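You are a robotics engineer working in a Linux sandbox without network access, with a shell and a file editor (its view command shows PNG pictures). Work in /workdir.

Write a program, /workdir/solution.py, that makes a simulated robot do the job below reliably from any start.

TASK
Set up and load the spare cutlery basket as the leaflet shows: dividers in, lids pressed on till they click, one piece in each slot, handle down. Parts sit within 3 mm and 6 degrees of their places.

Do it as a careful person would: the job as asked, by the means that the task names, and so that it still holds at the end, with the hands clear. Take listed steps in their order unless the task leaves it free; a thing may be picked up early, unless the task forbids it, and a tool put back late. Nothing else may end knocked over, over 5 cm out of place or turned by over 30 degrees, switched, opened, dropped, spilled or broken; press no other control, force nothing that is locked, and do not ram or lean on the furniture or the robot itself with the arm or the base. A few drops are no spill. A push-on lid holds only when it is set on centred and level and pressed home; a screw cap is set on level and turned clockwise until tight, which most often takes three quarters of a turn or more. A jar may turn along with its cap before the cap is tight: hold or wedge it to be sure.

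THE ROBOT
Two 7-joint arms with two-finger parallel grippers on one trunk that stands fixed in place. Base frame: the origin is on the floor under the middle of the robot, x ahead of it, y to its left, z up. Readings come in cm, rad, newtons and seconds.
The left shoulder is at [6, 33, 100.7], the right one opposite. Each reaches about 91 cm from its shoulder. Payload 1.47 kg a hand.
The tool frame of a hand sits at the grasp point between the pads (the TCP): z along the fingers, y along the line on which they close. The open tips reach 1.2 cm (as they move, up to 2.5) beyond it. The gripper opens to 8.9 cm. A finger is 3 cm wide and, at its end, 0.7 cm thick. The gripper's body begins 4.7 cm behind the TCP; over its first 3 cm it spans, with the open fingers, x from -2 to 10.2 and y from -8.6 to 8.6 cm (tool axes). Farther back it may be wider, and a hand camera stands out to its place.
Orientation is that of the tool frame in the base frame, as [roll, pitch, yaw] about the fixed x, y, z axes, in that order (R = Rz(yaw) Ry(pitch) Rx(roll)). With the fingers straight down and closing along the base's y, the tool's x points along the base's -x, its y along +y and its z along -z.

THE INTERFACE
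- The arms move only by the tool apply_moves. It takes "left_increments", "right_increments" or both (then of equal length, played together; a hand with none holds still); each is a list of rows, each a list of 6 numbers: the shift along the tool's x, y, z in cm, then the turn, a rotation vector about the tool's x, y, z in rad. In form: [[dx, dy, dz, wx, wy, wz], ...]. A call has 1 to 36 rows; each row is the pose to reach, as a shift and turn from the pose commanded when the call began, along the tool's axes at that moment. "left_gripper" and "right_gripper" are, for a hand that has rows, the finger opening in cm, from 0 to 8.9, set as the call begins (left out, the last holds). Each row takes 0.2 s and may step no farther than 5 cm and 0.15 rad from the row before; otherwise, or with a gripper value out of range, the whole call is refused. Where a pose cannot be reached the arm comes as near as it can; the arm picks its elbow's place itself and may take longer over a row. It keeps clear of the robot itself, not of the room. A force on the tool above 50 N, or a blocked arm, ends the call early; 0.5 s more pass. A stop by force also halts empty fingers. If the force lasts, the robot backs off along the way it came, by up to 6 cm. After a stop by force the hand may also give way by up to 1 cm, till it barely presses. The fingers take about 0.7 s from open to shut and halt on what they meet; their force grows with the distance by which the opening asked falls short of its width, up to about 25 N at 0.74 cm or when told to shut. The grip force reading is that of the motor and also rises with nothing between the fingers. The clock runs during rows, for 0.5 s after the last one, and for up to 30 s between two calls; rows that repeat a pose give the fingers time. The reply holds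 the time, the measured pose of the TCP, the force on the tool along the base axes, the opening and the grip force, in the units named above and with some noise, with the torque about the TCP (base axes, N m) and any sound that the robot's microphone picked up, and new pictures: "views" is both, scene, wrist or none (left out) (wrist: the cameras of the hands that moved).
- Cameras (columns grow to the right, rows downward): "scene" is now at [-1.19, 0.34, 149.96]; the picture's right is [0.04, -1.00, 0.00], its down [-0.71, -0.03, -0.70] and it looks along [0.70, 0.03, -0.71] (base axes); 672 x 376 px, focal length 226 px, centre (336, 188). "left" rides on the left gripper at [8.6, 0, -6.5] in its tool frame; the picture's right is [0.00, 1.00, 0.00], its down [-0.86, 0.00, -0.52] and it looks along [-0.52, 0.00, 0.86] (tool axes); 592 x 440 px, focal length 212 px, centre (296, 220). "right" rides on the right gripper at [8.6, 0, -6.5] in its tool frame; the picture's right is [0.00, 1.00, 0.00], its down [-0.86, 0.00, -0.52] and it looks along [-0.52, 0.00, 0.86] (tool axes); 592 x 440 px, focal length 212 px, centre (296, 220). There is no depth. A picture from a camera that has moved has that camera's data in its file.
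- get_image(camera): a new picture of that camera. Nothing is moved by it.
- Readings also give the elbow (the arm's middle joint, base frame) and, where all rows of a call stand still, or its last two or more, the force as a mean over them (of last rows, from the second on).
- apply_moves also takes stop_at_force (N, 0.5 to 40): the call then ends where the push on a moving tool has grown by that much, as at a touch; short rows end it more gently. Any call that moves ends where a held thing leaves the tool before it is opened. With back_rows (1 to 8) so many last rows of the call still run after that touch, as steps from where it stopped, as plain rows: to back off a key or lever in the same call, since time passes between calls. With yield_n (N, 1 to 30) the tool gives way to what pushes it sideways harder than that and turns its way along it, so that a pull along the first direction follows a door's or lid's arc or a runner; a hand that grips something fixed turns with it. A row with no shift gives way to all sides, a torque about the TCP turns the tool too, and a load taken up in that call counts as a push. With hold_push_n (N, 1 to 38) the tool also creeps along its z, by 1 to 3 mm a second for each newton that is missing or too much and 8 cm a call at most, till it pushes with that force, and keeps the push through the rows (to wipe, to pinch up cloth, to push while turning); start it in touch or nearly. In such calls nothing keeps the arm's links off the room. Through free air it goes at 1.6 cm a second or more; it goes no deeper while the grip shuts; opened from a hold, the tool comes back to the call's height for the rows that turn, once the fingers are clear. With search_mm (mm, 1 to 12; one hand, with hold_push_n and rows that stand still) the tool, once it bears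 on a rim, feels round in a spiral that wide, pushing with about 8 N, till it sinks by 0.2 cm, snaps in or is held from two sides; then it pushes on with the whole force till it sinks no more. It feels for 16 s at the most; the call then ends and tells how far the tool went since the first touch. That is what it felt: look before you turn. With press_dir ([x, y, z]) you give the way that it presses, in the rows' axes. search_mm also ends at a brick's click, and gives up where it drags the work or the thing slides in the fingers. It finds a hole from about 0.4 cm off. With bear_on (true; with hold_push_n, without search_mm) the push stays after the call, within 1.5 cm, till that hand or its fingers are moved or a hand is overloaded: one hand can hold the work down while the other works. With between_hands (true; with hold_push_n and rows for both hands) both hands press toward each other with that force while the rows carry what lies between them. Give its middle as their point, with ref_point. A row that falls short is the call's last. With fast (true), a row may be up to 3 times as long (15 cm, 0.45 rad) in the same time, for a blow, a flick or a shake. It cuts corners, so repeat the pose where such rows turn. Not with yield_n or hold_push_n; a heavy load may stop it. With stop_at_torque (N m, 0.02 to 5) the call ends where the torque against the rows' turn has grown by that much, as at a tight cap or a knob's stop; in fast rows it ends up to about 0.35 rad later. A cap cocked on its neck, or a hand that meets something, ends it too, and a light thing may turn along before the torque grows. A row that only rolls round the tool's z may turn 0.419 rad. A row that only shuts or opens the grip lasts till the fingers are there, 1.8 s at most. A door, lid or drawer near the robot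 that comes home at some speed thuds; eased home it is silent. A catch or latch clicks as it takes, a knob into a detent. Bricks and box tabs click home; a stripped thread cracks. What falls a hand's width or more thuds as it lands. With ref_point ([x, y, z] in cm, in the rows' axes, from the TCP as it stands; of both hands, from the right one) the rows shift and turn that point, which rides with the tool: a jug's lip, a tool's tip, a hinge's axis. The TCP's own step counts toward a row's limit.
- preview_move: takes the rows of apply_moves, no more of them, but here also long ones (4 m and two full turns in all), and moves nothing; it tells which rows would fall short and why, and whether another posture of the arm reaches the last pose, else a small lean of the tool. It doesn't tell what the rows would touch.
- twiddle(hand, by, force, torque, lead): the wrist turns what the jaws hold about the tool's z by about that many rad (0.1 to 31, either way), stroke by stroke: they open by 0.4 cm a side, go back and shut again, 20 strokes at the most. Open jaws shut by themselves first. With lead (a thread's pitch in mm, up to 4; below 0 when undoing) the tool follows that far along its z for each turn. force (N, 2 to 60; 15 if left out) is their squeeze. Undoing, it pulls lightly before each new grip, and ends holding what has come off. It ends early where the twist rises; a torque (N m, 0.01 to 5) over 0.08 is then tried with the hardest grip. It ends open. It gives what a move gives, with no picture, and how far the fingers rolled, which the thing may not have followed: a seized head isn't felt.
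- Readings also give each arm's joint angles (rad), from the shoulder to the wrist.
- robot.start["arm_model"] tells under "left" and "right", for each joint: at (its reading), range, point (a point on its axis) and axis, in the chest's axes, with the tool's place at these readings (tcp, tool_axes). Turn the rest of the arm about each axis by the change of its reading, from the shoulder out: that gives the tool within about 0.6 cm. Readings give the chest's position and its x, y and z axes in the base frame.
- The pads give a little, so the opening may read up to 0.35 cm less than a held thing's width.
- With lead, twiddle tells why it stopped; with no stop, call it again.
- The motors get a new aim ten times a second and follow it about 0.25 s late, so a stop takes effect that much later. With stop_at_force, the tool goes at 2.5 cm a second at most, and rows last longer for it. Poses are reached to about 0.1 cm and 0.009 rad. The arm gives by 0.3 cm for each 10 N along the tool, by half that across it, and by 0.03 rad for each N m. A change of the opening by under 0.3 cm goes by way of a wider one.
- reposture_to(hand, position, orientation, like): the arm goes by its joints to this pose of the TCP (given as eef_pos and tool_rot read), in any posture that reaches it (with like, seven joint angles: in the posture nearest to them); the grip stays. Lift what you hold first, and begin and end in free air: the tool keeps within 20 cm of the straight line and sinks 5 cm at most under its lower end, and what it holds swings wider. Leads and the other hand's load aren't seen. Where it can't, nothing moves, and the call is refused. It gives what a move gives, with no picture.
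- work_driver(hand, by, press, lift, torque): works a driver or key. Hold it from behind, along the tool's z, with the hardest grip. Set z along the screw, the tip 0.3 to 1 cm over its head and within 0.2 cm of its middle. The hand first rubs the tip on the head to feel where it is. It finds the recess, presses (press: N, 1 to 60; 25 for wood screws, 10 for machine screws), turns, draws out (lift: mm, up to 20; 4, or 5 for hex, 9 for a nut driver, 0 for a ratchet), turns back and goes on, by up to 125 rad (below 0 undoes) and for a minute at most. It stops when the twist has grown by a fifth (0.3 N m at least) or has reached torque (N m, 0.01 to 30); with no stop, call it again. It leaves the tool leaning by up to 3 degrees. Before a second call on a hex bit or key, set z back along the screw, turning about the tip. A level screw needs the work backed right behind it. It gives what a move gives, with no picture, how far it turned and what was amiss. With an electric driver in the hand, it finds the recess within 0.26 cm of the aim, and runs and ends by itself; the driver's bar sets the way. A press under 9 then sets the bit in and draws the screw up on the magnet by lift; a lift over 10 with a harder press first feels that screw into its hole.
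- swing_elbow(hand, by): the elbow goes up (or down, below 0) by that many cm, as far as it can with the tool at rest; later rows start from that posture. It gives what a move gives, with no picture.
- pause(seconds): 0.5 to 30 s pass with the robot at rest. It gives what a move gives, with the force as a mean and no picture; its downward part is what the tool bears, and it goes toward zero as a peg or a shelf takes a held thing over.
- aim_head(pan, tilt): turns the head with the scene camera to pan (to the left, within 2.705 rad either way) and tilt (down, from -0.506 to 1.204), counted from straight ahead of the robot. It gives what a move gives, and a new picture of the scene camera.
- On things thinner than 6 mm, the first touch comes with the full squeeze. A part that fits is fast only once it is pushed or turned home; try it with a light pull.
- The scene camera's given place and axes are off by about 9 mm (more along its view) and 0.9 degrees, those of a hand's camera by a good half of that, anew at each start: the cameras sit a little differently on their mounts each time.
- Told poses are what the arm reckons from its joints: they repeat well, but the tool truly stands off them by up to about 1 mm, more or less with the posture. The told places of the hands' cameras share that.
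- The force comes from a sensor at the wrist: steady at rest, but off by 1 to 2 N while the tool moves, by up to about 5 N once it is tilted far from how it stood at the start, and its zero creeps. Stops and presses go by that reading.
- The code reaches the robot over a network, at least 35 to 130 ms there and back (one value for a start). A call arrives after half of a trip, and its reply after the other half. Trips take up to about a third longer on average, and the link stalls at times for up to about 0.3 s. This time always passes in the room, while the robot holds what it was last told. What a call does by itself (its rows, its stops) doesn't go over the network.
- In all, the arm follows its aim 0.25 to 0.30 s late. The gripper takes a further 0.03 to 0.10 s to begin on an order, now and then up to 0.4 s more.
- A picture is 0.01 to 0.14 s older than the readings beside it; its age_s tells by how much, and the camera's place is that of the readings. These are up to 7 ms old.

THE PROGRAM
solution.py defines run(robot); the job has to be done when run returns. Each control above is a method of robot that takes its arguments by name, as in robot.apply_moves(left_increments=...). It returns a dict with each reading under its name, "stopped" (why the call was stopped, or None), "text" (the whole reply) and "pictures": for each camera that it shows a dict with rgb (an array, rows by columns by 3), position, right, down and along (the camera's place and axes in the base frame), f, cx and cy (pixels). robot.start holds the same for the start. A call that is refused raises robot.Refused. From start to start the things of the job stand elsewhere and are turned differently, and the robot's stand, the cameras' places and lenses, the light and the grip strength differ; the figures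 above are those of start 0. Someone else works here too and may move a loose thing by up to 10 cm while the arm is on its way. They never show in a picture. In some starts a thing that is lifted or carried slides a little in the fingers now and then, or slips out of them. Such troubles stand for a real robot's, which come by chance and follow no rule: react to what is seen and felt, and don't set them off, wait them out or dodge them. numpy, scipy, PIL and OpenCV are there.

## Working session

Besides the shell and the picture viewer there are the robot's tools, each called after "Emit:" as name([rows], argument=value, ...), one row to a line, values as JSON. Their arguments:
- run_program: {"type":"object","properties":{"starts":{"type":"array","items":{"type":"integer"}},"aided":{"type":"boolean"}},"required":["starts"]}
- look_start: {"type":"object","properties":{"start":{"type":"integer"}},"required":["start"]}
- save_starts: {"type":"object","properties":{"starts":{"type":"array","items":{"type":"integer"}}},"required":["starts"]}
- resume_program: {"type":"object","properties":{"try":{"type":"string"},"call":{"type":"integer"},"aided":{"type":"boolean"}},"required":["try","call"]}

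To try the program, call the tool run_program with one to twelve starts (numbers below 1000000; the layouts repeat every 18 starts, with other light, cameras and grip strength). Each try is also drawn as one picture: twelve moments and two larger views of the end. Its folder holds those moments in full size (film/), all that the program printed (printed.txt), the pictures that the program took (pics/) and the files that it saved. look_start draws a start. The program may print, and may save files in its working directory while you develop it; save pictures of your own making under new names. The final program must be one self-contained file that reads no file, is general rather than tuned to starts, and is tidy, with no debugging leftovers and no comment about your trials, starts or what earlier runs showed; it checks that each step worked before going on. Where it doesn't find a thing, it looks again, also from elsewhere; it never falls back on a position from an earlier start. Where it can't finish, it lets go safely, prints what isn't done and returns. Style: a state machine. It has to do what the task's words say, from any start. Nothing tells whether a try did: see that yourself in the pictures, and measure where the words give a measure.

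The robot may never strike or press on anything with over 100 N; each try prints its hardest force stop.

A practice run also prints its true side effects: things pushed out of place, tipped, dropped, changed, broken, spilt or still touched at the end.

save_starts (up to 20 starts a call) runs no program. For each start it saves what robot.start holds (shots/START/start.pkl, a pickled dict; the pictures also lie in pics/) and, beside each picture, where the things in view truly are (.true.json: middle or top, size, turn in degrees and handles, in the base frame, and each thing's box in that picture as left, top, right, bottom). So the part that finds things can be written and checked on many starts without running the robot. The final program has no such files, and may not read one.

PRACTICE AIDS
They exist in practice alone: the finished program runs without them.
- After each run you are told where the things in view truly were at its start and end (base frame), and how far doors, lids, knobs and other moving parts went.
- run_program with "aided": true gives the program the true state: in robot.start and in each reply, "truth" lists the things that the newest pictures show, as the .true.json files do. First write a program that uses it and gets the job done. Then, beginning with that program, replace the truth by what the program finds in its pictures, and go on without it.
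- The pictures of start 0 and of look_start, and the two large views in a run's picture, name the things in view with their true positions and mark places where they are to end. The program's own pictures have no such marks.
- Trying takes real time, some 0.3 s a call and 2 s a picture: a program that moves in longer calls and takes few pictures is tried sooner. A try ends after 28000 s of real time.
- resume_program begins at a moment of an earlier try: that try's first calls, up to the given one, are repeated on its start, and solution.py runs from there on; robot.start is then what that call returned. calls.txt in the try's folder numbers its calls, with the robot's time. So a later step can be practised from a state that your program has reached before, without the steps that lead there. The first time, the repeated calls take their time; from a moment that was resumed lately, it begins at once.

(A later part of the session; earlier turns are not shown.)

Emit:
run_program(starts=[159,161,154,162,163,164,165,166,167,168,169,170])

```text
start 159: the program ran to its end; ended at 1457 s after 705 calls; force stops 0; side effects: none; picture: runs/031_start159/film.png
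truly, at the start (base frame, cm): basket divider middle [63.0, -0.3, 78.4], turned -90.0 degrees; basket divider middle [63.0, -5.5, 78.4], turned -90.0 degrees; basket divider middle [63.0, -10.7, 78.4], turned -90.0 degrees; dinner fork middle [78.3, 36.0, 76.2], turned -90.0 degrees; dinner fork middle [78.3, 31.6, 76.2], turned -90.0 degrees; dinner fork middle [78.3, 27.2, 76.2], turned -90.0 degrees; soup spoon middle [78.0, 22.4, 76.1], turned -90.0 degrees; soup spoon middle [78.0, 17.3, 76.1], turned -90.0 degrees; soup spoon middle [78.0, 12.2, 76.1], turned -90.0 degrees; cake fork middle [76.1, -23.8, 76.2], turned -90.0 degrees; cake fork middle [76.1, -28.2, 76.2], turned -90.0 degrees; cake fork middle [76.1, -32.6, 76.2], turned -90.0 degrees; coffee spoon middle [75.9, -37.1, 76.2], turned -90.0 degrees; coffee spoon middle [75.9, -41.5, 76.2], turned -90.0 degrees; coffee spoon middle [75.9, -45.9, 76.2], turned -90.0 degrees; slotted lid middle [56.4, 31.9, 75.9], turned 176.0 degrees
truly, at the end (base frame, cm): basket divider middle [79.5, -1.1, 78.8], turned -90.0 degrees; dinner fork middle [82.7, 2.0, 85.0], turned -90.0 degrees; dinner fork middle [79.4, 2.0, 85.0], turned -90.0 degrees; dinner fork middle [76.2, 2.0, 85.0], turned -90.0 degrees; soup spoon middle [82.8, -4.1, 84.7], turned -90.0 degrees; soup spoon middle [79.6, -4.2, 84.7], turned -90.0 degrees; soup spoon middle [76.2, -4.0, 84.7], turned -90.0 degrees; cake fork middle [79.5, -10.0, 82.8], turned -90.0 degrees; cake fork middle [76.1, -10.0, 82.8], turned -90.0 degrees; coffee spoon middle [82.7, -16.0, 82.6], turned -90.0 degrees; coffee spoon middle [79.5, -16.1, 82.6], turned -90.0 degrees; coffee spoon middle [76.1, -16.1, 82.6], turned -90.0 degrees; slotted lid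 middle [79.4, 1.9, 83.7], turned -90.0 degrees; slotted lid middle [79.4, -4.1, 83.7], turned 90.0 degrees; slotted lid middle [79.4, -10.1, 83.7], turned -90.0 degrees; slotted lid middle [79.4, -16.1, 83.7], turned 90.0 degrees
33 pick divider 1: the divider is not where it was
704 finish The basket is set up and loaded.

start 161: the program ran to its end; ended at 1404 s after 655 calls; force stops 0; side effects: none; picture: runs/031_start161/film.png
truly, at the start (base frame, cm): basket divider middle [63.0, 9.7, 78.4], turned -90.0 degrees; basket divider middle [63.0, 4.5, 78.4], turned -90.0 degrees; basket divider middle [63.0, -0.7, 78.4], turned -90.0 degrees; dinner fork middle [78.3, 46.0, 76.2], turned -90.0 degrees; dinner fork middle [78.3, 41.6, 76.2], turned -90.0 degrees; dinner fork middle [78.3, 37.2, 76.2], turned -90.0 degrees; soup spoon middle [78.0, 32.4, 76.1], turned -90.0 degrees; soup spoon middle [78.0, 27.3, 76.1], turned -90.0 degrees; soup spoon middle [78.0, 22.2, 76.1], turned -90.0 degrees; cake fork middle [76.1, -13.8, 76.2], turned -90.0 degrees; cake fork middle [76.1, -18.2, 76.2], turned -90.0 degrees; cake fork middle [76.1, -22.6, 76.2], turned -90.0 degrees; coffee spoon middle [75.9, -27.1, 76.2], turned -90.0 degrees; coffee spoon middle [75.9, -31.5, 76.2], turned -90.0 degrees; coffee spoon middle [75.9, -35.9, 76.2], turned -90.0 degrees; slotted lid middle [59.2, 41.7, 75.9], turned -48.0 degrees
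truly, at the end (base frame, cm): basket divider middle [79.5, 8.7, 78.8], turned -90.0 degrees; basket divider middle [79.5, 2.7, 78.8], turned -90.0 degrees; basket divider middle [79.5, -3.4, 78.8], turned -90.0 degrees; dinner fork middle [82.7, 11.7, 85.0], turned -89.0 degrees; dinner fork middle [79.5, 11.7, 85.0], turned -90.0 degrees; dinner fork middle [76.2, 11.7, 85.0], turned -89.0 degrees; soup spoon middle [82.9, 5.6, 84.7], turned -90.0 degrees; soup spoon middle [79.6, 5.7, 84.7], turned -90.0 degrees; soup spoon middle [76.4, 5.7, 84.7], turned -90.0 degrees; cake fork middle [82.7, -0.4, 82.8], turned -90.0 degrees; cake fork middle [79.5, -0.4, 82.8], turned -90.0 degrees; cake fork middle [76.1, -0.3, 82.8], turned -90.0 degrees; coffee spoon middle [82.7, -6.2, 82.6], turned -90.0 degrees; coffee spoon middle [79.4, -6.3, 82.6], turned -89.0 degrees; coffee spoon middle [76.2, -6.3, 82.6], turned -90.0 degrees; slotted lid middle [79.4, 11.7, 83.7], turned -90.0 degrees
653 finish The basket is set up and loaded.

start 154: the program ran to its end; ended at 1212 s after 624 calls; force stops 0; side effects: none; picture: runs/031_start154/film.png
truly, at the start (base frame, cm): basket divider middle [48.0, -5.3, 78.4], turned -90.0 degrees; basket divider middle [48.0, -10.5, 78.4], turned -90.0 degrees; basket divider middle [48.0, -15.7, 78.4], turned -90.0 degrees; dinner fork middle [63.3, 31.0, 76.2], turned -90.0 degrees; dinner fork middle [63.3, 26.6, 76.2], turned -90.0 degrees; dinner fork middle [63.3, 22.2, 76.2], turned -90.0 degrees; soup spoon middle [63.0, 17.4, 76.1], turned -90.0 degrees; soup spoon middle [63.0, 12.3, 76.1], turned -90.0 degrees; soup spoon middle [63.0, 7.2, 76.1], turned -90.0 degrees; cake fork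 middle [61.1, -28.8, 76.2], turned -90.0 degrees; cake fork middle [61.1, -33.2, 76.2], turned -90.0 degrees; cake fork middle [61.1, -37.6, 76.2], turned -90.0 degrees; coffee spoon middle [60.9, -42.1, 76.2], turned -90.0 degrees; coffee spoon middle [60.9, -46.5, 76.2], turned -90.0 degrees; coffee spoon middle [60.9, -50.9, 76.2], turned -90.0 degrees; slotted lid middle [45.5, 25.0, 75.9], turned 3.0 degrees
truly, at the end (base frame, cm): basket divider middle [64.5, -6.1, 78.8], turned -90.0 degrees; basket divider middle [64.5, -12.1, 78.8], turned -90.0 degrees; basket divider middle [64.5, -18.1, 78.8], turned -90.0 degrees; dinner fork middle [67.7, -3.1, 85.0], turned -90.0 degrees; dinner fork middle [64.4, -3.1, 85.0], turned -90.0 degrees; dinner fork middle [61.1, -3.0, 85.0], turned -90.0 degrees; soup spoon middle [67.9, -9.1, 84.7], turned -90.0 degrees; soup spoon middle [64.6, -9.2, 84.7], turned -91.0 degrees; soup spoon middle [61.3, -9.1, 84.7], turned -91.0 degrees; cake fork middle [67.6, -15.1, 82.8], turned -90.0 degrees; cake fork middle [64.3, -15.1, 82.8], turned -90.0 degrees; cake fork middle [61.0, -15.1, 82.8], turned -90.0 degrees; coffee spoon middle [67.7, -21.1, 82.6], turned -90.0 degrees; coffee spoon middle [64.4, -21.1, 82.6], turned -90.0 degrees; coffee spoon middle [61.1, -21.1, 82.6], turned -90.0 degrees; slotted lid middle [64.4, -3.1, 83.7], turned -90.0 degrees
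621 finish The basket is set up and loaded.

start 162: the program ran to its end; ended at 1382 s after 661 calls; force stops 0; side effects: none; picture: runs/031_start162/film.png
truly, at the start (base frame, cm): basket divider middle [63.0, -0.3, 78.4], turned -90.0 degrees; basket divider middle [63.0, -5.5, 78.4], turned -90.0 degrees; basket divider middle [63.0, -10.7, 78.4], turned -90.0 degrees; dinner fork middle [78.3, 36.0, 76.2], turned -90.0 degrees; dinner fork middle [78.3, 31.6, 76.2], turned -90.0 degrees; dinner fork middle [78.3, 27.2, 76.2], turned -90.0 degrees; soup spoon middle [78.0, 22.4, 76.1], turned -90.0 degrees; soup spoon middle [78.0, 17.3, 76.1], turned -90.0 degrees; soup spoon middle [78.0, 12.2, 76.1], turned -90.0 degrees; cake fork middle [76.1, -23.8, 76.2], turned -90.0 degrees; cake fork middle [76.1, -28.2, 76.2], turned -90.0 degrees; cake fork middle [76.1, -32.6, 76.2], turned -90.0 degrees; coffee spoon middle [75.9, -37.1, 76.2], turned -90.0 degrees; coffee spoon middle [75.9, -41.5, 76.2], turned -90.0 degrees; coffee spoon middle [75.9, -45.9, 76.2], turned -90.0 degrees; slotted lid middle [60.2, 40.5, 75.7], turned -130.0 degrees
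truly, at the end (base frame, cm): basket divider middle [79.3, -1.2, 78.8], turned -89.0 degrees; basket divider middle [79.5, -7.2, 78.8], turned -90.0 degrees; basket divider middle [79.6, -13.2, 78.8], turned -90.0 degrees; dinner fork middle [79.3, 1.8, 85.0], turned -89.0 degrees; dinner fork middle [76.1, 1.8, 85.0], turned -90.0 degrees; soup spoon middle [82.9, -4.2, 84.7], turned -90.0 degrees; soup spoon middle [79.6, -4.2, 84.7], turned -90.0 degrees; soup spoon middle [76.3, -4.2, 84.7], turned -90.0 degrees; cake fork middle [79.5, -10.2, 82.8], turned -90.0 degrees; cake fork middle [76.2, -10.2, 82.8], turned -90.0 degrees; coffee spoon middle [79.5, -16.2, 82.6], turned -89.0 degrees; coffee spoon middle [76.2, -16.2, 82.6], turned -89.0 degrees; slotted lid middle [79.4, 1.8, 83.7], turned -90.0 degrees; slotted lid middle [79.4, -4.2, 83.7], turned -90.0 degrees; slotted lid middle [79.4, -10.2, 83.7], turned -90.0 degrees; slotted lid middle [79.5, -16.2, 83.7], turned 90.0 degrees
660 finish The basket is set up and loaded.

start 163: the program ran to its end; ended at 1151 s after 583 calls; force stops 0; side effects: none; picture: runs/031_start163/film.png
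truly, at the start (base frame, cm): basket divider middle [53.0, 4.7, 78.4], turned -90.0 degrees; basket divider middle [53.0, -0.5, 78.4], turned -90.0 degrees; basket divider middle [53.0, -5.7, 78.4], turned -90.0 degrees; dinner fork middle [68.3, 41.0, 76.2], turned -90.0 degrees; dinner fork middle [68.3, 36.6, 76.2], turned -90.0 degrees; dinner fork middle [68.3, 32.2, 76.2], turned -90.0 degrees; soup spoon middle [68.0, 27.4, 76.1], turned -90.0 degrees; soup spoon middle [68.0, 22.3, 76.1], turned -90.0 degrees; soup spoon middle [68.0, 17.2, 76.1], turned -90.0 degrees; cake fork middle [66.1, -18.8, 76.2], turned -90.0 degrees; cake fork middle [66.1, -23.2, 76.2], turned -90.0 degrees; cake fork middle [66.1, -27.6, 76.2], turned -90.0 degrees; coffee spoon middle [65.9, -32.1, 76.2], turned -90.0 degrees; coffee spoon middle [65.9, -36.5, 76.2], turned -90.0 degrees; coffee spoon middle [65.9, -40.9, 76.2], turned -90.0 degrees; slotted lid middle [50.5, 35.0, 75.9], turned 3.0 degrees
truly, at the end (base frame, cm): basket divider middle [69.4, 3.6, 78.8], turned -90.0 degrees; basket divider middle [69.5, -2.4, 78.8], turned -90.0 degrees; basket divider middle [69.5, -8.4, 78.8], turned -90.0 degrees; dinner fork middle [72.7, 6.7, 85.0], turned -90.0 degrees; dinner fork middle [69.4, 6.7, 85.0], turned -90.0 degrees; dinner fork middle [66.1, 6.7, 85.0], turned -89.0 degrees; soup spoon middle [72.8, 0.6, 84.7], turned -90.0 degrees; soup spoon middle [69.6, 0.7, 84.7], turned -90.0 degrees; soup spoon middle [66.3, 0.6, 84.7], turned -89.0 degrees; cake fork middle [72.7, -5.5, 82.8], turned -91.0 degrees; cake fork middle [69.4, -5.4, 82.8], turned -90.0 degrees; cake fork middle [66.1, -5.5, 82.8], turned -89.0 degrees; coffee spoon middle [72.7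, -11.5, 82.6], turned -90.0 degrees; coffee spoon middle [69.5, -11.5, 82.6], turned -87.0 degrees; coffee spoon middle [66.3, -11.3, 82.6], turned -90.0 degrees; slotted lid middle [69.4, 6.6, 83.7], turned -90.0 degrees
580 finish The basket is set up and loaded.

start 164: the program ran to its end; ended at 1203 s after 564 calls; force stops 0; side effects: cb dinner fork2 on the floor; picture: runs/031_start164/film.png
truly, at the start (base frame, cm): basket divider middle [48.0, 9.7, 78.4], turned -90.0 degrees; basket divider middle [48.0, 4.5, 78.4], turned -90.0 degrees; basket divider middle [48.0, -0.7, 78.4], turned -90.0 degrees; dinner fork middle [63.3, 46.0, 76.2], turned -90.0 degrees; dinner fork middle [63.3, 41.6, 76.2], turned -90.0 degrees; dinner fork middle [63.3, 37.2, 76.2], turned -90.0 degrees; soup spoon middle [63.0, 32.4, 76.1], turned -90.0 degrees; soup spoon middle [63.0, 27.3, 76.1], turned -90.0 degrees; soup spoon middle [63.0, 22.2, 76.1], turned -90.0 degrees; cake fork middle [61.1, -13.8, 76.2], turned -90.0 degrees; cake fork middle [61.1, -18.2, 76.2], turned -90.0 degrees; cake fork middle [61.1, -22.6, 76.2], turned -90.0 degrees; coffee spoon middle [60.9, -27.1, 76.2], turned -90.0 degrees; coffee spoon middle [60.9, -31.5, 76.2], turned -90.0 degrees; coffee spoon middle [60.9, -35.9, 76.2], turned -90.0 degrees; slotted lid middle [45.1, 49.3, 75.9], turned 159.0 degrees
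truly, at the end (base frame, cm): basket divider middle [64.5, 9.1, 78.8], turned -90.0 degrees; basket divider middle [64.5, 3.0, 78.8], turned -90.0 degrees; basket divider middle [64.4, -3.0, 78.8], turned 90.0 degrees; dinner fork middle [64.4, 12.1, 85.0], turned -91.0 degrees; dinner fork middle [67.7, 12.1, 85.0], turned -90.0 degrees; dinner fork middle [16.9, 41.3, 1.0], turned -119.0 degrees; soup spoon middle [63.0, 32.4, 76.1], turned -90.0 degrees; soup spoon middle [63.0, 27.3, 76.1], turned -90.0 degrees; soup spoon middle [63.0, 22.2, 76.1], turned -90.0 degrees; cake fork middle [61.1, -13.8, 76.2], turned -90.0 degrees; cake fork middle [61.1, -18.2, 76.2], turned -90.0 degrees; cake fork middle [61.1, -22.6, 76.2], turned -90.0 degrees; coffee spoon middle [60.9, -27.1, 76.2], turned -90.0 degrees; coffee spoon middle [60.9, -31.5, 76.2], turned -90.0 degrees; coffee spoon middle [60.9, -35.9, 76.2], turned -90.0 degrees; slotted lid middle [64.4, 12.0, 83.7], turned 90.0 degrees
78 pick divider 3: the divider is not where it was
235 insert_piece dinner fork 1: the part slipped out of the fingers
311 insert_piece dinner fork 2: the part slipped out of the fingers
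399 choose dinner fork 3: no loose dinner fork is to be seen
415 choose dinner fork 3: no loose dinner fork is to be seen
431 choose dinner fork 3: no loose dinner fork is to be seen
447 choose dinner fork 3: no loose dinner fork is to be seen
464 choose dinner fork 3: no loose dinner fork is to be seen
480 choose dinner fork 3: no loose dinner fork is to be seen
496 choose dinner fork 3: no loose dinner fork is to be seen
513 choose dinner fork 3: no loose dinner fork is to be seen
529 choose dinner fork 3: no loose dinner fork is to be seen
545 choose dinner fork 3: no loose dinner fork is to be seen
562 choose dinner fork 3: no loose dinner fork is to be seen
562 finish Not done: dinner fork 3, soup spoon 1, soup spoon 2, soup spoon 3, cake fork 1, cake fork 2, cake fork 3, coff

start 165: the program ran to its end; ended at 1342 s after 680 calls; force stops 0; side effects: none; picture: runs/031_start165/film.png
truly, at the start (base frame, cm): basket divider middle [48.0, -5.3, 78.4], turned -90.0 degrees; basket divider middle [48.0, -10.5, 78.4], turned -90.0 degrees; basket divider middle [48.0, -15.7, 78.4], turned -90.0 degrees; dinner fork middle [63.3, 31.0, 76.2], turned -90.0 degrees; dinner fork middle [63.3, 26.6, 76.2], turned -90.0 degrees; dinner fork middle [63.3, 22.2, 76.2], turned -90.0 degrees; soup spoon middle [63.0, 17.4, 76.1], turned -90.0 degrees; soup spoon middle [63.0, 12.3, 76.1], turned -90.0 degrees; soup spoon middle [63.0, 7.2, 76.1], turned -90.0 degrees; cake fork middle [61.1, -28.8, 76.2], turned -90.0 degrees; cake fork middle [61.1, -33.2, 76.2], turned -90.0 degrees; cake fork middle [61.1, -37.6, 76.2], turned -90.0 degrees; coffee spoon middle [60.9, -42.1, 76.2], turned -90.0 degrees; coffee spoon middle [60.9,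 -46.5, 76.2], turned -90.0 degrees; coffee spoon middle [60.9, -50.9, 76.2], turned -90.0 degrees; slotted lid middle [45.5, 25.0, 75.9], turned 3.0 degrees
truly, at the end (base frame, cm): basket divider middle [64.4, -6.2, 78.8], turned -90.0 degrees; basket divider middle [64.5, -12.3, 78.8], turned -90.0 degrees; basket divider middle [64.5, -18.2, 78.8], turned -90.0 degrees; dinner fork middle [67.6, -3.3, 85.0], turned -89.0 degrees; dinner fork middle [64.3, -3.2, 85.0], turned -90.0 degrees; dinner fork middle [61.0, -3.2, 85.0], turned -90.0 degrees; soup spoon middle [67.9, -9.2, 84.7], turned -90.0 degrees; soup spoon middle [64.6, -9.2, 84.7], turned -90.0 degrees; soup spoon middle [61.3, -9.2, 84.7], turned -90.0 degrees; cake fork middle [67.7, -15.3, 82.8], turned -91.0 degrees; cake fork middle [64.4, -15.2, 82.8], turned -90.0 degrees; cake fork middle [61.1, -15.3, 82.8], turned -88.0 degrees; coffee spoon middle [67.7, -21.3, 82.6], turned -90.0 degrees; coffee spoon middle [64.4, -21.2, 82.6], turned -90.0 degrees; coffee spoon middle [61.2, -21.2, 82.6], turned -90.0 degrees; slotted lid middle [64.4, -3.3, 83.7], turned -90.0 degrees
555 insert_piece coffee spoon 1: the right arm fell short
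565 insert_piece coffee spoon 1: the right arm fell short
677 finish The basket is set up and loaded.

start 166: the program ran to its end; ended at 1427 s after 684 calls; force stops 0; side effects: none; picture: runs/031_start166/film.png
truly, at the start (base frame, cm): basket divider middle [63.0, -0.3, 78.4], turned -90.0 degrees; basket divider middle [63.0, -5.5, 78.4], turned -90.0 degrees; basket divider middle [63.0, -10.7, 78.4], turned -90.0 degrees; dinner fork middle [78.3, 36.0, 76.2], turned -90.0 degrees; dinner fork middle [78.3, 31.6, 76.2], turned -90.0 degrees; dinner fork middle [78.3, 27.2, 76.2], turned -90.0 degrees; soup spoon middle [78.0, 22.4, 76.1], turned -90.0 degrees; soup spoon middle [78.0, 17.3, 76.1], turned -90.0 degrees; soup spoon middle [78.0, 12.2, 76.1], turned -90.0 degrees; cake fork middle [76.1, -23.8, 76.2], turned -90.0 degrees; cake fork middle [76.1, -28.2, 76.2], turned -90.0 degrees; cake fork middle [76.1, -32.6, 76.2], turned -90.0 degrees; coffee spoon middle [75.9, -37.1, 76.2], turned -90.0 degrees; coffee spoon middle [75.9, -41.5, 76.2], turned -90.0 degrees; coffee spoon middle [75.9, -45.9, 76.2], turned -90.0 degrees; slotted lid middle [61.9, 37.8, 75.9], turned 161.0 degrees
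truly, at the end (base frame, cm): basket divider middle [79.5, -1.3, 78.8], turned -90.0 degrees; dinner fork middle [82.7, 1.7, 85.0], turned -90.0 degrees; dinner fork middle [79.4, 1.8, 85.0], turned -90.0 degrees; dinner fork middle [76.2, 1.8, 85.0], turned -91.0 degrees; soup spoon middle [83.0, -4.3, 84.7], turned -90.0 degrees; soup spoon middle [79.7, -4.2, 84.7], turned -89.0 degrees; soup spoon middle [76.4, -4.3, 84.7], turned -90.0 degrees; cake fork middle [82.7, -10.4, 82.8], turned -90.0 degrees; cake fork middle [79.4, -10.3, 82.8], turned -90.0 degrees; cake fork middle [76.3, -10.2, 82.8], turned -90.0 degrees; coffee spoon middle [82.8, -16.4, 82.6], turned -89.0 degrees; coffee spoon middle [79.6, -16.2, 82.6], turned -90.0 degrees; coffee spoon middle [76.2, -16.3, 82.6], turned -90.0 degrees; slotted lid middle [79.5, 1.7, 83.7], turned 90.0 degrees; slotted lid middle [79.5, -4.3, 83.7], turned 90.0 degrees; slotted lid middle [79.5, -10.3, 83.7], turned 90.0 degrees
683 finish The basket is set up and loaded.

start 167: the program ran to its end; ended at 1323 s after 655 calls; force stops 0; side effects: none; picture: runs/031_start167/film.png
truly, at the start (base frame, cm): basket divider middle [48.0, 9.7, 78.4], turned -90.0 degrees; basket divider middle [48.0, 4.5, 78.4], turned -90.0 degrees; basket divider middle [48.0, -0.7, 78.4], turned -90.0 degrees; dinner fork middle [63.3, 46.0, 76.2], turned -90.0 degrees; dinner fork middle [63.3, 41.6, 76.2], turned -90.0 degrees; dinner fork middle [63.3, 37.2, 76.2], turned -90.0 degrees; soup spoon middle [63.0, 32.4, 76.1], turned -90.0 degrees; soup spoon middle [63.0, 27.3, 76.1], turned -90.0 degrees; soup spoon middle [63.0, 22.2, 76.1], turned -90.0 degrees; cake fork middle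 [61.1, -13.8, 76.2], turned -90.0 degrees; cake fork middle [61.1, -18.2, 76.2], turned -90.0 degrees; cake fork middle [61.1, -22.6, 76.2], turned -90.0 degrees; coffee spoon middle [60.9, -27.1, 76.2], turned -90.0 degrees; coffee spoon middle [60.9, -31.5, 76.2], turned -90.0 degrees; coffee spoon middle [60.9, -35.9, 76.2], turned -90.0 degrees; slotted lid middle [43.2, 48.1, 75.9], turned -180.0 degrees
truly, at the end (base frame, cm): basket divider middle [64.3, 8.2, 78.8], turned -90.0 degrees; basket divider middle [64.3, 2.2, 78.8], turned -90.0 degrees; basket divider middle [64.4, -3.8, 78.8], turned -90.0 degrees; dinner fork middle [61.0, 11.3, 85.0], turned 90.0 degrees; dinner fork middle [67.6, 11.3, 85.0], turned -90.0 degrees; dinner fork middle [64.3, 11.3, 85.0], turned -90.0 degrees; soup spoon middle [67.9, 5.2, 84.7], turned -90.0 degrees; soup spoon middle [64.5, 5.3, 84.7], turned -90.0 degrees; soup spoon middle [61.3, 5.3, 84.7], turned -90.0 degrees; cake fork middle [67.6, -0.8, 82.8], turned -90.0 degrees; cake fork middle [64.4, -0.8, 82.8], turned -90.0 degrees; cake fork middle [61.1, -0.7, 82.8], turned -91.0 degrees; coffee spoon middle [67.6, -6.7, 82.6], turned -90.0 degrees; coffee spoon middle [64.3, -6.7, 82.6], turned -90.0 degrees; coffee spoon middle [61.2, -6.7, 82.6], turned -90.0 degrees; slotted lid middle [64.4, 11.2, 83.7], turned -90.0 degrees
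215 insert_piece dinner fork 1: the part slipped out of the fingers
239 pick dinner fork 1: the part slipped out of the fingers
653 finish The basket is set up and loaded.

start 168: the program ran to its end; ended at 1146 s after 590 calls; force stops 0; side effects: none; picture: runs/031_start168/film.png
truly, at the start (base frame, cm): basket divider middle [43.0, -0.3, 78.4], turned -90.0 degrees; basket divider middle [43.0, -5.5, 78.4], turned -90.0 degrees; basket divider middle [43.0, -10.7, 78.4], turned -90.0 degrees; dinner fork middle [58.3, 36.0, 76.2], turned -90.0 degrees; dinner fork middle [58.3, 31.6, 76.2], turned -90.0 degrees; dinner fork middle [58.3, 27.2, 76.2], turned -90.0 degrees; soup spoon middle [58.0, 22.4, 76.1], turned -90.0 degrees; soup spoon middle [58.0, 17.3, 76.1], turned -90.0 degrees; soup spoon middle [58.0, 12.2, 76.1], turned -90.0 degrees; cake fork middle [56.1, -23.8, 76.2], turned -90.0 degrees; cake fork middle [56.1, -28.2, 76.2], turned -90.0 degrees; cake fork middle [56.1, -32.6, 76.2], turned -90.0 degrees; coffee spoon middle [55.9, -37.1, 76.2], turned -90.0 degrees; coffee spoon middle [55.9, -41.5, 76.2], turned -90.0 degrees; coffee spoon middle [55.9, -45.9, 76.2], turned -90.0 degrees; slotted lid middle [42.8, 36.3, 75.9], turned 12.0 degrees
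truly, at the end (base frame, cm): basket divider middle [59.3, -1.4, 78.8], turned -90.0 degrees; basket divider middle [59.4, -7.4, 78.8], turned -90.0 degrees; basket divider middle [59.4, -13.4, 78.8], turned -90.0 degrees; dinner fork middle [62.6, 1.7, 85.0], turned -90.0 degrees; dinner fork middle [59.4, 1.7, 85.0], turned -90.0 degrees; dinner fork middle [56.0, 1.7, 85.0], turned -90.0 degrees; soup spoon middle [62.9, -4.3, 84.7], turned -90.0 degrees; soup spoon middle [59.6, -4.4, 84.7], turned -90.0 degrees; soup spoon middle [56.2, -4.3, 84.7], turned -90.0 degrees; cake fork middle [62.7, -10.4, 82.8], turned -90.0 degrees; cake fork middle [59.4, -10.4, 82.8], turned -90.0 degrees; cake fork middle [56.1, -10.4, 82.8], turned -90.0 degrees; coffee spoon middle [62.8, -16.3, 82.6], turned -90.0 degrees; coffee spoon middle [59.4, -16.3, 82.6], turned -89.0 degrees; coffee spoon middle [56.2, -16.3, 82.6], turned -89.0 degrees; slotted lid middle [59.3, 1.6, 83.7], turned -90.0 degrees
587 finish The basket is set up and loaded.

start 169: the program ran to its end; ended at 1253 s after 638 calls; force stops 0; side effects: none; picture: runs/031_start169/film.png
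truly, at the start (base frame, cm): basket divider middle [53.0, -0.3, 78.4], turned -90.0 degrees; basket divider middle [53.0, -5.5, 78.4], turned -90.0 degrees; basket divider middle [53.0, -10.7, 78.4], turned -90.0 degrees; dinner fork middle [68.3, 36.0, 76.2], turned -90.0 degrees; dinner fork middle [68.3, 31.6, 76.2], turned -90.0 degrees; dinner fork middle [68.3, 27.2, 76.2], turned -90.0 degrees; soup spoon middle [68.0, 22.4, 76.1], turned -90.0 degrees; soup spoon middle [68.0, 17.3, 76.1], turned -90.0 degrees; soup spoon middle [68.0, 12.2, 76.1], turned -90.0 degrees; cake fork middle [66.1, -23.8, 76.2], turned -90.0 degrees; cake fork middle [66.1, -28.2, 76.2], turned -90.0 degrees; cake fork middle [66.1, -32.6, 76.2], turned -90.0 degrees; coffee spoon middle [65.9, -37.1, 76.2], turned -90.0 degrees; coffee spoon middle [65.9, -41.5, 76.2], turned -90.0 degrees; coffee spoon middle [65.9, -45.9, 76.2], turned -90.0 degrees; slotted lid middle [62.9, 48.4, 75.1], turned -127.0 degrees
truly, at the end (base frame, cm): basket divider middle [69.1, -1.2, 78.8], turned -90.0 degrees; basket divider middle [69.1, -7.3, 78.8], turned -90.0 degrees; basket divider middle [69.3, -13.3, 78.8], turned -90.0 degrees; dinner fork middle [72.6, 1.7, 85.0], turned -88.0 degrees; dinner fork middle [69.2, 1.8, 85.0], turned -89.0 degrees; dinner fork middle [65.9, 1.8, 85.0], turned -90.0 degrees; soup spoon middle [72.7, -4.3, 84.7], turned -90.0 degrees; soup spoon middle [69.4, -4.2, 84.7], turned -90.0 degrees; soup spoon middle [66.0, -4.3, 84.7], turned -94.0 degrees; cake fork middle [72.6, -10.4, 82.8], turned -90.0 degrees; cake fork middle [69.3, -10.4, 82.8], turned -90.0 degrees; cake fork middle [66.0, -10.2, 82.8], turned -90.0 degrees; coffee spoon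 middle [72.6, -16.3, 82.6], turned -89.0 degrees; coffee spoon middle [69.3, -16.3, 82.6], turned -90.0 degrees; coffee spoon middle [65.9, -16.4, 82.6], turned -90.0 degrees; slotted lid middle [69.3, 1.7, 83.8], turned -90.0 degrees
273 pick dinner fork 3: the part slipped out of the fingers
635 finish The basket is set up and loaded.

start 170: the program ran to its end; ended at 1443 s after 731 calls; force stops 0; side effects: none; picture: runs/031_start170/film.png
truly, at the start (base frame, cm): basket divider middle [48.0, -10.3, 78.4], turned -90.0 degrees; basket divider middle [48.0, -15.5, 78.4], turned -90.0 degrees; basket divider middle [48.0, -20.7, 78.4], turned -90.0 degrees; dinner fork middle [63.3, 26.0, 76.2], turned -90.0 degrees; dinner fork middle [63.3, 21.6, 76.2], turned -90.0 degrees; dinner fork middle [63.3, 17.2, 76.2], turned -90.0 degrees; soup spoon middle [63.0, 12.4, 76.1], turned -90.0 degrees; soup spoon middle [63.0, 7.3, 76.1], turned -90.0 degrees; soup spoon middle [63.0, 2.2, 76.1], turned -90.0 degrees; cake fork middle [61.1, -33.8, 76.2], turned -90.0 degrees; cake fork middle [61.1, -38.2, 76.2], turned -90.0 degrees; cake fork middle [61.1, -42.6, 76.2], turned -90.0 degrees; coffee spoon middle [60.9, -47.1, 76.2], turned -90.0 degrees; coffee spoon middle [60.9, -51.5, 76.2], turned -90.0 degrees; coffee spoon middle [60.9, -55.9, 76.2], turned -90.0 degrees; slotted lid middle [48.3, 28.3, 75.9], turned 174.0 degrees
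truly, at the end (base frame, cm): basket divider middle [64.4, -11.4, 78.8], turned -90.0 degrees; basket divider middle [64.5, -17.4, 78.8], turned -90.0 degrees; basket divider middle [64.5, -23.4, 78.8], turned -90.0 degrees; dinner fork middle [67.6, -8.3, 85.0], turned -90.0 degrees; dinner fork middle [64.3, -8.3, 85.0], turned -90.0 degrees; dinner fork middle [61.0, -8.3, 85.0], turned -90.0 degrees; soup spoon middle [67.8, -14.3, 84.7], turned -90.0 degrees; soup spoon middle [64.5, -14.3, 84.7], turned -90.0 degrees; soup spoon middle [61.3, -14.3, 84.7], turned -90.0 degrees; cake fork middle [67.7, -20.5, 82.8], turned -90.0 degrees; cake fork middle [64.3, -20.5, 82.8], turned -89.0 degrees; cake fork middle [61.2, -20.3, 82.8], turned -90.0 degrees; coffee spoon middle [67.7, -26.3, 82.6], turned -90.0 degrees; coffee spoon middle [64.5, -26.4, 82.6], turned -84.0 degrees; coffee spoon middle [61.1, -26.3, 82.6], turned -89.0 degrees; slotted lid middle [64.4, -8.4, 83.7], turned 90.0 degrees
126 pick lid 2: the fingers did not get hold of the lid
730 finish The basket is set up and loaded.
```

```bash
cd /workdir && export OMP_NUM_THREADS=1 && grep -E "^  (22[6-9]|23[0-6]|30[0-9]|31[0-2]) t" runs/031_start164/log.txt | cut -c1-170; echo; grep -E "^  (20[6-9]|21[0-6]) t" runs/031_start167/log.txt | cut -c1-170; echo; grep -E "^  (54[6-9]|55[0-9]|56[0-9]|57[0-5]) t" runs/031_start165/log.txt | cut -c1-330
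```

```text
  227 t466 r app 2 [47.99, -19.76, 84.49] F [0.7, 0.4, 0.4] w 3.69 q [-0.2, 0.2, 0.1, 2.3, 1.1, 1.1, -2.5]
  228 t468 r app 8 [48.03, -16.92, 82.47] F [0.9, -0.2, 0.5] w 3.69 q [-0.1, 0.3, 0.1, 2.3, 1.2, 1.0, -2.5]
  229 t469 r app 1 [48.02, -16.93, 82.47] F [0.7, -0.3, 0.4] w 2.43 q [-0.1, 0.3, 0.1, 2.3, 1.2, 1.0, -2.5]
  230 t470 l app 1 [48.14, -1.31, 83.65] F [0.1, 0.0, 0.1] w 2.79 q [0.5, 0.3, 0.1, 2.1, 0.4, 0.6, -1.3]
  231 t471 l app 4 [48.12, -1.0, 90.6] F [0.3, -0.3, 0.0] w 2.79 q [0.5, 0.2, 0.1, 2.0, 0.3, 0.8, -1.2]
  232 t474 l rep  [34.93, 44.25, 105.29] F [0.3, -0.3, 0.2] w 2.79 q [-0.4, -0.7, -0.1, 2.4, 0.2, 1.3, -1.2]
  233 t476 r app 4 [48.02, -16.97, 92.51] F [0.9, -0.1, -0.4] w 2.43 q [-0.2, 0.0, 0.1, 2.3, 1.1, 1.2, -2.3]
  234 t479 r rep  [48.76, 8.9, 115.0] F [0.8, 0.2, -0.3] w 2.43 q [0.7, -0.0, 0.2, 1.9, -0.8, 0.8, -1.7]
  235 t481 r app 6 [48.8, 8.76, 104.96] F [1.0, 0.2, -0.1] w 0.0 q [0.7, 0.0, 0.2, 2.0, -1.1, 0.6, -1.5] heard: thud stopped in row 6 (right hand): the held thing left th
  236 t483 r app 1 [48.81, 8.76, 105.05] F [1.0, 0.2, -0.1] w 1.2 q [0.7, 0.0, 0.2, 2.0, -1.0, 0.6, -1.5]
  300 t609 l app 4 [48.13, -1.47, 83.72] F [0.3, -0.1, -0.4] w 1.41 q [0.5, 0.3, 0.1, 2.1, 0.4, 0.6, -1.3]
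  301 t611 r rep  [48.12, -21.51, 85.55] F [0.7, -0.2, 0.1] w 3.57 q [-0.2, 0.2, 0.1, 2.3, 1.1, 1.1, -2.5]
  304 t613 r app 2 [48.0, -19.76, 84.7] F [0.8, -0.2, 0.4] w 3.57 q [-0.2, 0.2, 0.1, 2.3, 1.1, 1.1, -2.5]
  305 t615 r app 8 [48.03, -16.91, 82.6] F [0.7, -0.3, 0.3] w 3.57 q [-0.1, 0.3, 0.1, 2.3, 1.2, 1.0, -2.5]
  306 t616 r app 1 [48.02, -16.92, 82.61] F [0.5, -0.5, 0.5] w 2.49 q [-0.1, 0.3, 0.1, 2.3, 1.2, 1.0, -2.5]
  307 t617 l app 1 [48.12, -1.41, 83.69] F [0.4, 0.0, -0.2] w 2.79 q [0.5, 0.3, 0.1, 2.1, 0.4, 0.6, -1.3]
  308 t618 l app 4 [48.15, -1.13, 90.64] F [0.4, -0.2, -0.1] w 2.79 q [0.5, 0.2, 0.1, 2.0, 0.3, 0.8, -1.2]
  309 t621 l rep  [34.91, 44.3, 105.29] F [0.3, -0.1, 0.0] w 2.79 q [-0.4, -0.7, -0.1, 2.4, 0.2, 1.3, -1.2]
  310 t624 r app 4 [48.0, -16.96, 92.62] F [0.9, -0.1, -0.1] w 2.49 q [-0.1, 0.0, 0.1, 2.3, 1.1, 1.1, -2.3]
  311 t627 r rep  [48.75, 8.85, 114.99] F [1.1, 0.1, 0.4] w 0.0 q [0.7, -0.0, 0.2, 1.9, -0.8, 0.8, -1.7] heard: thud
  312 t628 r app 1 [48.77, 8.81, 114.97] F [0.8, -0.1, 0.4] w 1.2 q [0.7, -0.0, 0.2, 1.9, -0.8, 0.8, -1.7] heard: thud

  206 t432 r app 9 [48.09, -17.55, 82.65] F [-1.7, 0.3, 0.2] w 3.48 q [-0.1, 0.3, 0.1, 2.3, 1.2, 1.0, -2.5]
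  207 t433 r app 1 [48.05, -17.54, 82.65] F [-2.8, 0.6, 0.5] w 2.44 q [-0.1, 0.3, 0.1, 2.3, 1.2, 1.0, -2.5]
  208 t434 l app 1 [47.85, -1.71, 83.62] F [-0.9, 0.8, -0.1] w 2.8 q [0.5, 0.3, 0.1, 2.1, 0.4, 0.6, -1.2]
  209 t436 l app 4 [47.85, -1.39, 90.57] F [-0.7, 0.9, 0.0] w 2.8 q [0.5, 0.2, 0.1, 2.1, 0.3, 0.7, -1.2]
  210 t438 l rep  [34.87, 44.3, 105.34] F [-0.3, 0.1, 0.1] w 2.8 q [-0.4, -0.7, -0.1, 2.4, 0.2, 1.3, -1.2]
  211 t441 r app 4 [48.04, -17.63, 92.65] F [-1.7, 0.6, -0.3] w 2.44 q [-0.2, 0.0, 0.1, 2.3, 1.1, 1.2, -2.3]
  212 t444 r rep  [48.66, 7.95, 114.99] F [-0.3, 0.0, -0.8] w 2.44 q [0.8, -0.1, 0.1, 1.9, -0.8, 0.7, -1.7]
  213 t446 r app 6 [48.54, 7.87, 104.99] F [-0.1, -0.4, -0.3] w 2.36 q [0.7, -0.0, 0.1, 2.1, -1.0, 0.6, -1.5]
  215 t447 r app 9 [48.47, 8.06, 105.17] F [-0.2, -0.1, -0.3] w 0.0 q [0.7, -0.0, 0.1, 2.1, -1.0, 0.6, -1.5] stopped in row 1 (right hand): the held thing left the tool; 
  216 t448 r app 1 [48.53, 7.84, 105.01] F [-0.4, 0.0, -0.4] w 1.2 q [0.7, -0.0, 0.1, 2.1, -1.0, 0.6, -1.5]

  546 t1102 r app 9 [48.2, -26.92, 82.66] F [0.5, 0.4, 0.1] w 3.68 q [-0.4, 0.3, 0.1, 2.3, 1.0, 1.1, -2.5]
  547 t1103 r app 1 [48.2, -26.94, 82.67] F [0.6, 0.3, 0.5] w 2.44 q [-0.4, 0.3, 0.1, 2.3, 1.0, 1.1, -2.5]
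  548 t1104 l app 1 [48.03, -16.04, 84.35] F [-0.6, -0.2, 0.8] w 2.79 q [0.6, 0.6, 0.2, 1.8, 0.5, 0.5, -1.2]
  549 t1106 l app 4 [48.06, -15.56, 91.33] F [-0.5, -0.2, 0.8] w 2.79 q [0.6, 0.4, 0.2, 1.8, 0.4, 0.6, -1.1]
  550 t1108 l rep  [34.92, 44.32, 105.35] F [-0.9, -0.5, 1.2] w 2.79 q [-0.4, -0.7, -0.1, 2.4, 0.2, 1.3, -1.2]
  551 t1110 r app 3 [48.21, -26.9, 87.7] F [0.9, 0.3, -0.2] w 2.44 q [-0.4, 0.2, 0.1, 2.3, 0.9, 1.2, -2.4]
  552 t1113 r rep  [49.95, -23.7, 104.99] F [0.8, 0.7, -0.1] w 2.44 q [0.4, -0.6, -0.3, 2.7, -0.6, 0.1, -2.4]
  553 t1114 r app 4 [49.9, -23.77, 99.94] F [0.4, 0.7, 0.2] w 2.44 q [0.2, -0.4, -0.1, 2.8, -0.7, -0.1, -2.3]
  555 t1117 r app 9 [61.59, -23.27, 98.83] F [1.6, 0.0, 0.3] w 2.44 q [0.4, -0.0, -0.4, 2.4, -0.7, -0.2, -2.4] right hand out of reach, approached as far as the arm can: row 7 (row 7: the arm can't take that pose from this posture; short by 1.2 cm and 0.0 rad)
  556 t1118 r app 1 [61.49, -23.27, 98.74] F [0.4, 0.7, 0.0] w 2.44 q [0.4, -0.0, -0.4, 2.4, -0.7, -0.2, -2.4]
  557 t1119 r app 2 [61.48, -23.22, 99.53] F [1.0, 0.4, 0.4] w 2.44 q [0.7, -0.0, -0.7, 2.4, -0.5, -0.1, -2.5]
  559 t1122 r rep  [52.59, -30.27, 103.19] F [0.6, 0.4, 0.0] w 2.44 q [0.3, -0.4, -0.2, 2.5, -0.5, 0.5, -1.7]
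  560 t1123 r rep  [43.8, -37.23, 106.75] F [0.8, 0.5, -0.1] w 2.44 q [0.0, -0.6, -0.1, 2.4, -0.1, 1.0, -1.4]
  561 t1125 r rep  [34.93, -44.27, 110.3] F [0.9, 0.6, 0.0] w 2.44 q [-0.4, -0.7, -0.1, 2.3, 0.2, 1.4, -1.2]
  562 t1126 r app 4 [34.9, -44.18, 105.3] F [1.0, 0.3, 0.2] w 2.44 q [-0.4, -0.7, -0.1, 2.4, 0.2, 1.3, -1.2]
  563 t1129 r rep  [50.02, -23.62, 99.81] F [0.8, 0.5, -0.1] w 2.44 q [0.2, -0.4, -0.2, 2.8, -0.9, -0.1, -2.2]
  565 t1132 r app 9 [61.57, -23.23, 98.56] F [0.8, 0.7, 0.1] w 2.44 q [0.3, 0.0, -0.3, 2.4, -0.7, -0.2, -2.3] right hand out of reach, approached as far as the arm can: row 7 (row 7: the arm can't take that pose from this posture; short by 1.2 cm and 0.0 rad)
  566 t1133 r app 1 [61.56, -23.24, 98.54] F [0.8, 0.6, -0.3] w 2.44 q [0.3, 0.0, -0.3, 2.4, -0.7, -0.2, -2.3]
  567 t1134 r app 2 [61.48, -23.24, 99.45] F [0.6, 0.8, -0.3] w 2.44 q [0.5, -0.0, -0.4, 2.4, -0.6, -0.1, -2.4]
  568 t1143 r app 6 [55.52, -23.34, 109.48] F [1.0, 0.6, -0.2] w 2.37 q [0.5, -0.4, -0.4, 2.5, -0.5, 0.2, -2.5]
  569 t1145 r rep  [45.01, -22.19, 88.53] F [0.9, 0.7, -0.3] w 2.37 q [-0.2, 0.1, 0.0, 2.4, 1.0, 1.2, -2.4]
  570 t1147 r app 5 [47.99, -22.23, 83.43] F [0.9, 0.5, 0.0] w 2.37 q [-0.2, 0.3, 0.0, 2.3, 1.1, 1.1, -2.5]
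  571 t1148 r app 3 [47.96, -22.24, 79.43] F [0.9, 0.8, -0.2] w 2.37 q [-0.2, 0.4, 0.0, 2.3, 1.1, 1.1, -2.6]
  572 t1151 r app 17 [48.01, -22.22, 77.48] F [0.7, 0.5, 0.6] w 2.37 q [-0.2, 0.4, 0.0, 2.3, 1.2, 1.1, -2.6] stopped in row 11 (right hand): the force on the tool changed by as much as was asked; the commanded pose now lies on the row's line, as far along as the tool got
  573 t1152 r app 1 [48.01, -22.22, 77.48] F [0.9, 0.2, 0.4] w 3.72 q [-0.2, 0.4, 0.0, 2.3, 1.2, 1.1, -2.6]
  574 t1154 r app 4 [48.02, -22.2, 85.45] F [0.9, 0.5, -0.2] w 3.72 q [-0.2, 0.2, 0.0, 2.3, 1.1, 1.2, -2.5]
  575 t1158 r rep  [34.93, -44.27, 105.28] F [0.9, 0.7, 0.0] w 3.72 q [-0.4, -0.7, -0.1, 2.4, 0.2, 1.3, -1.2]
```

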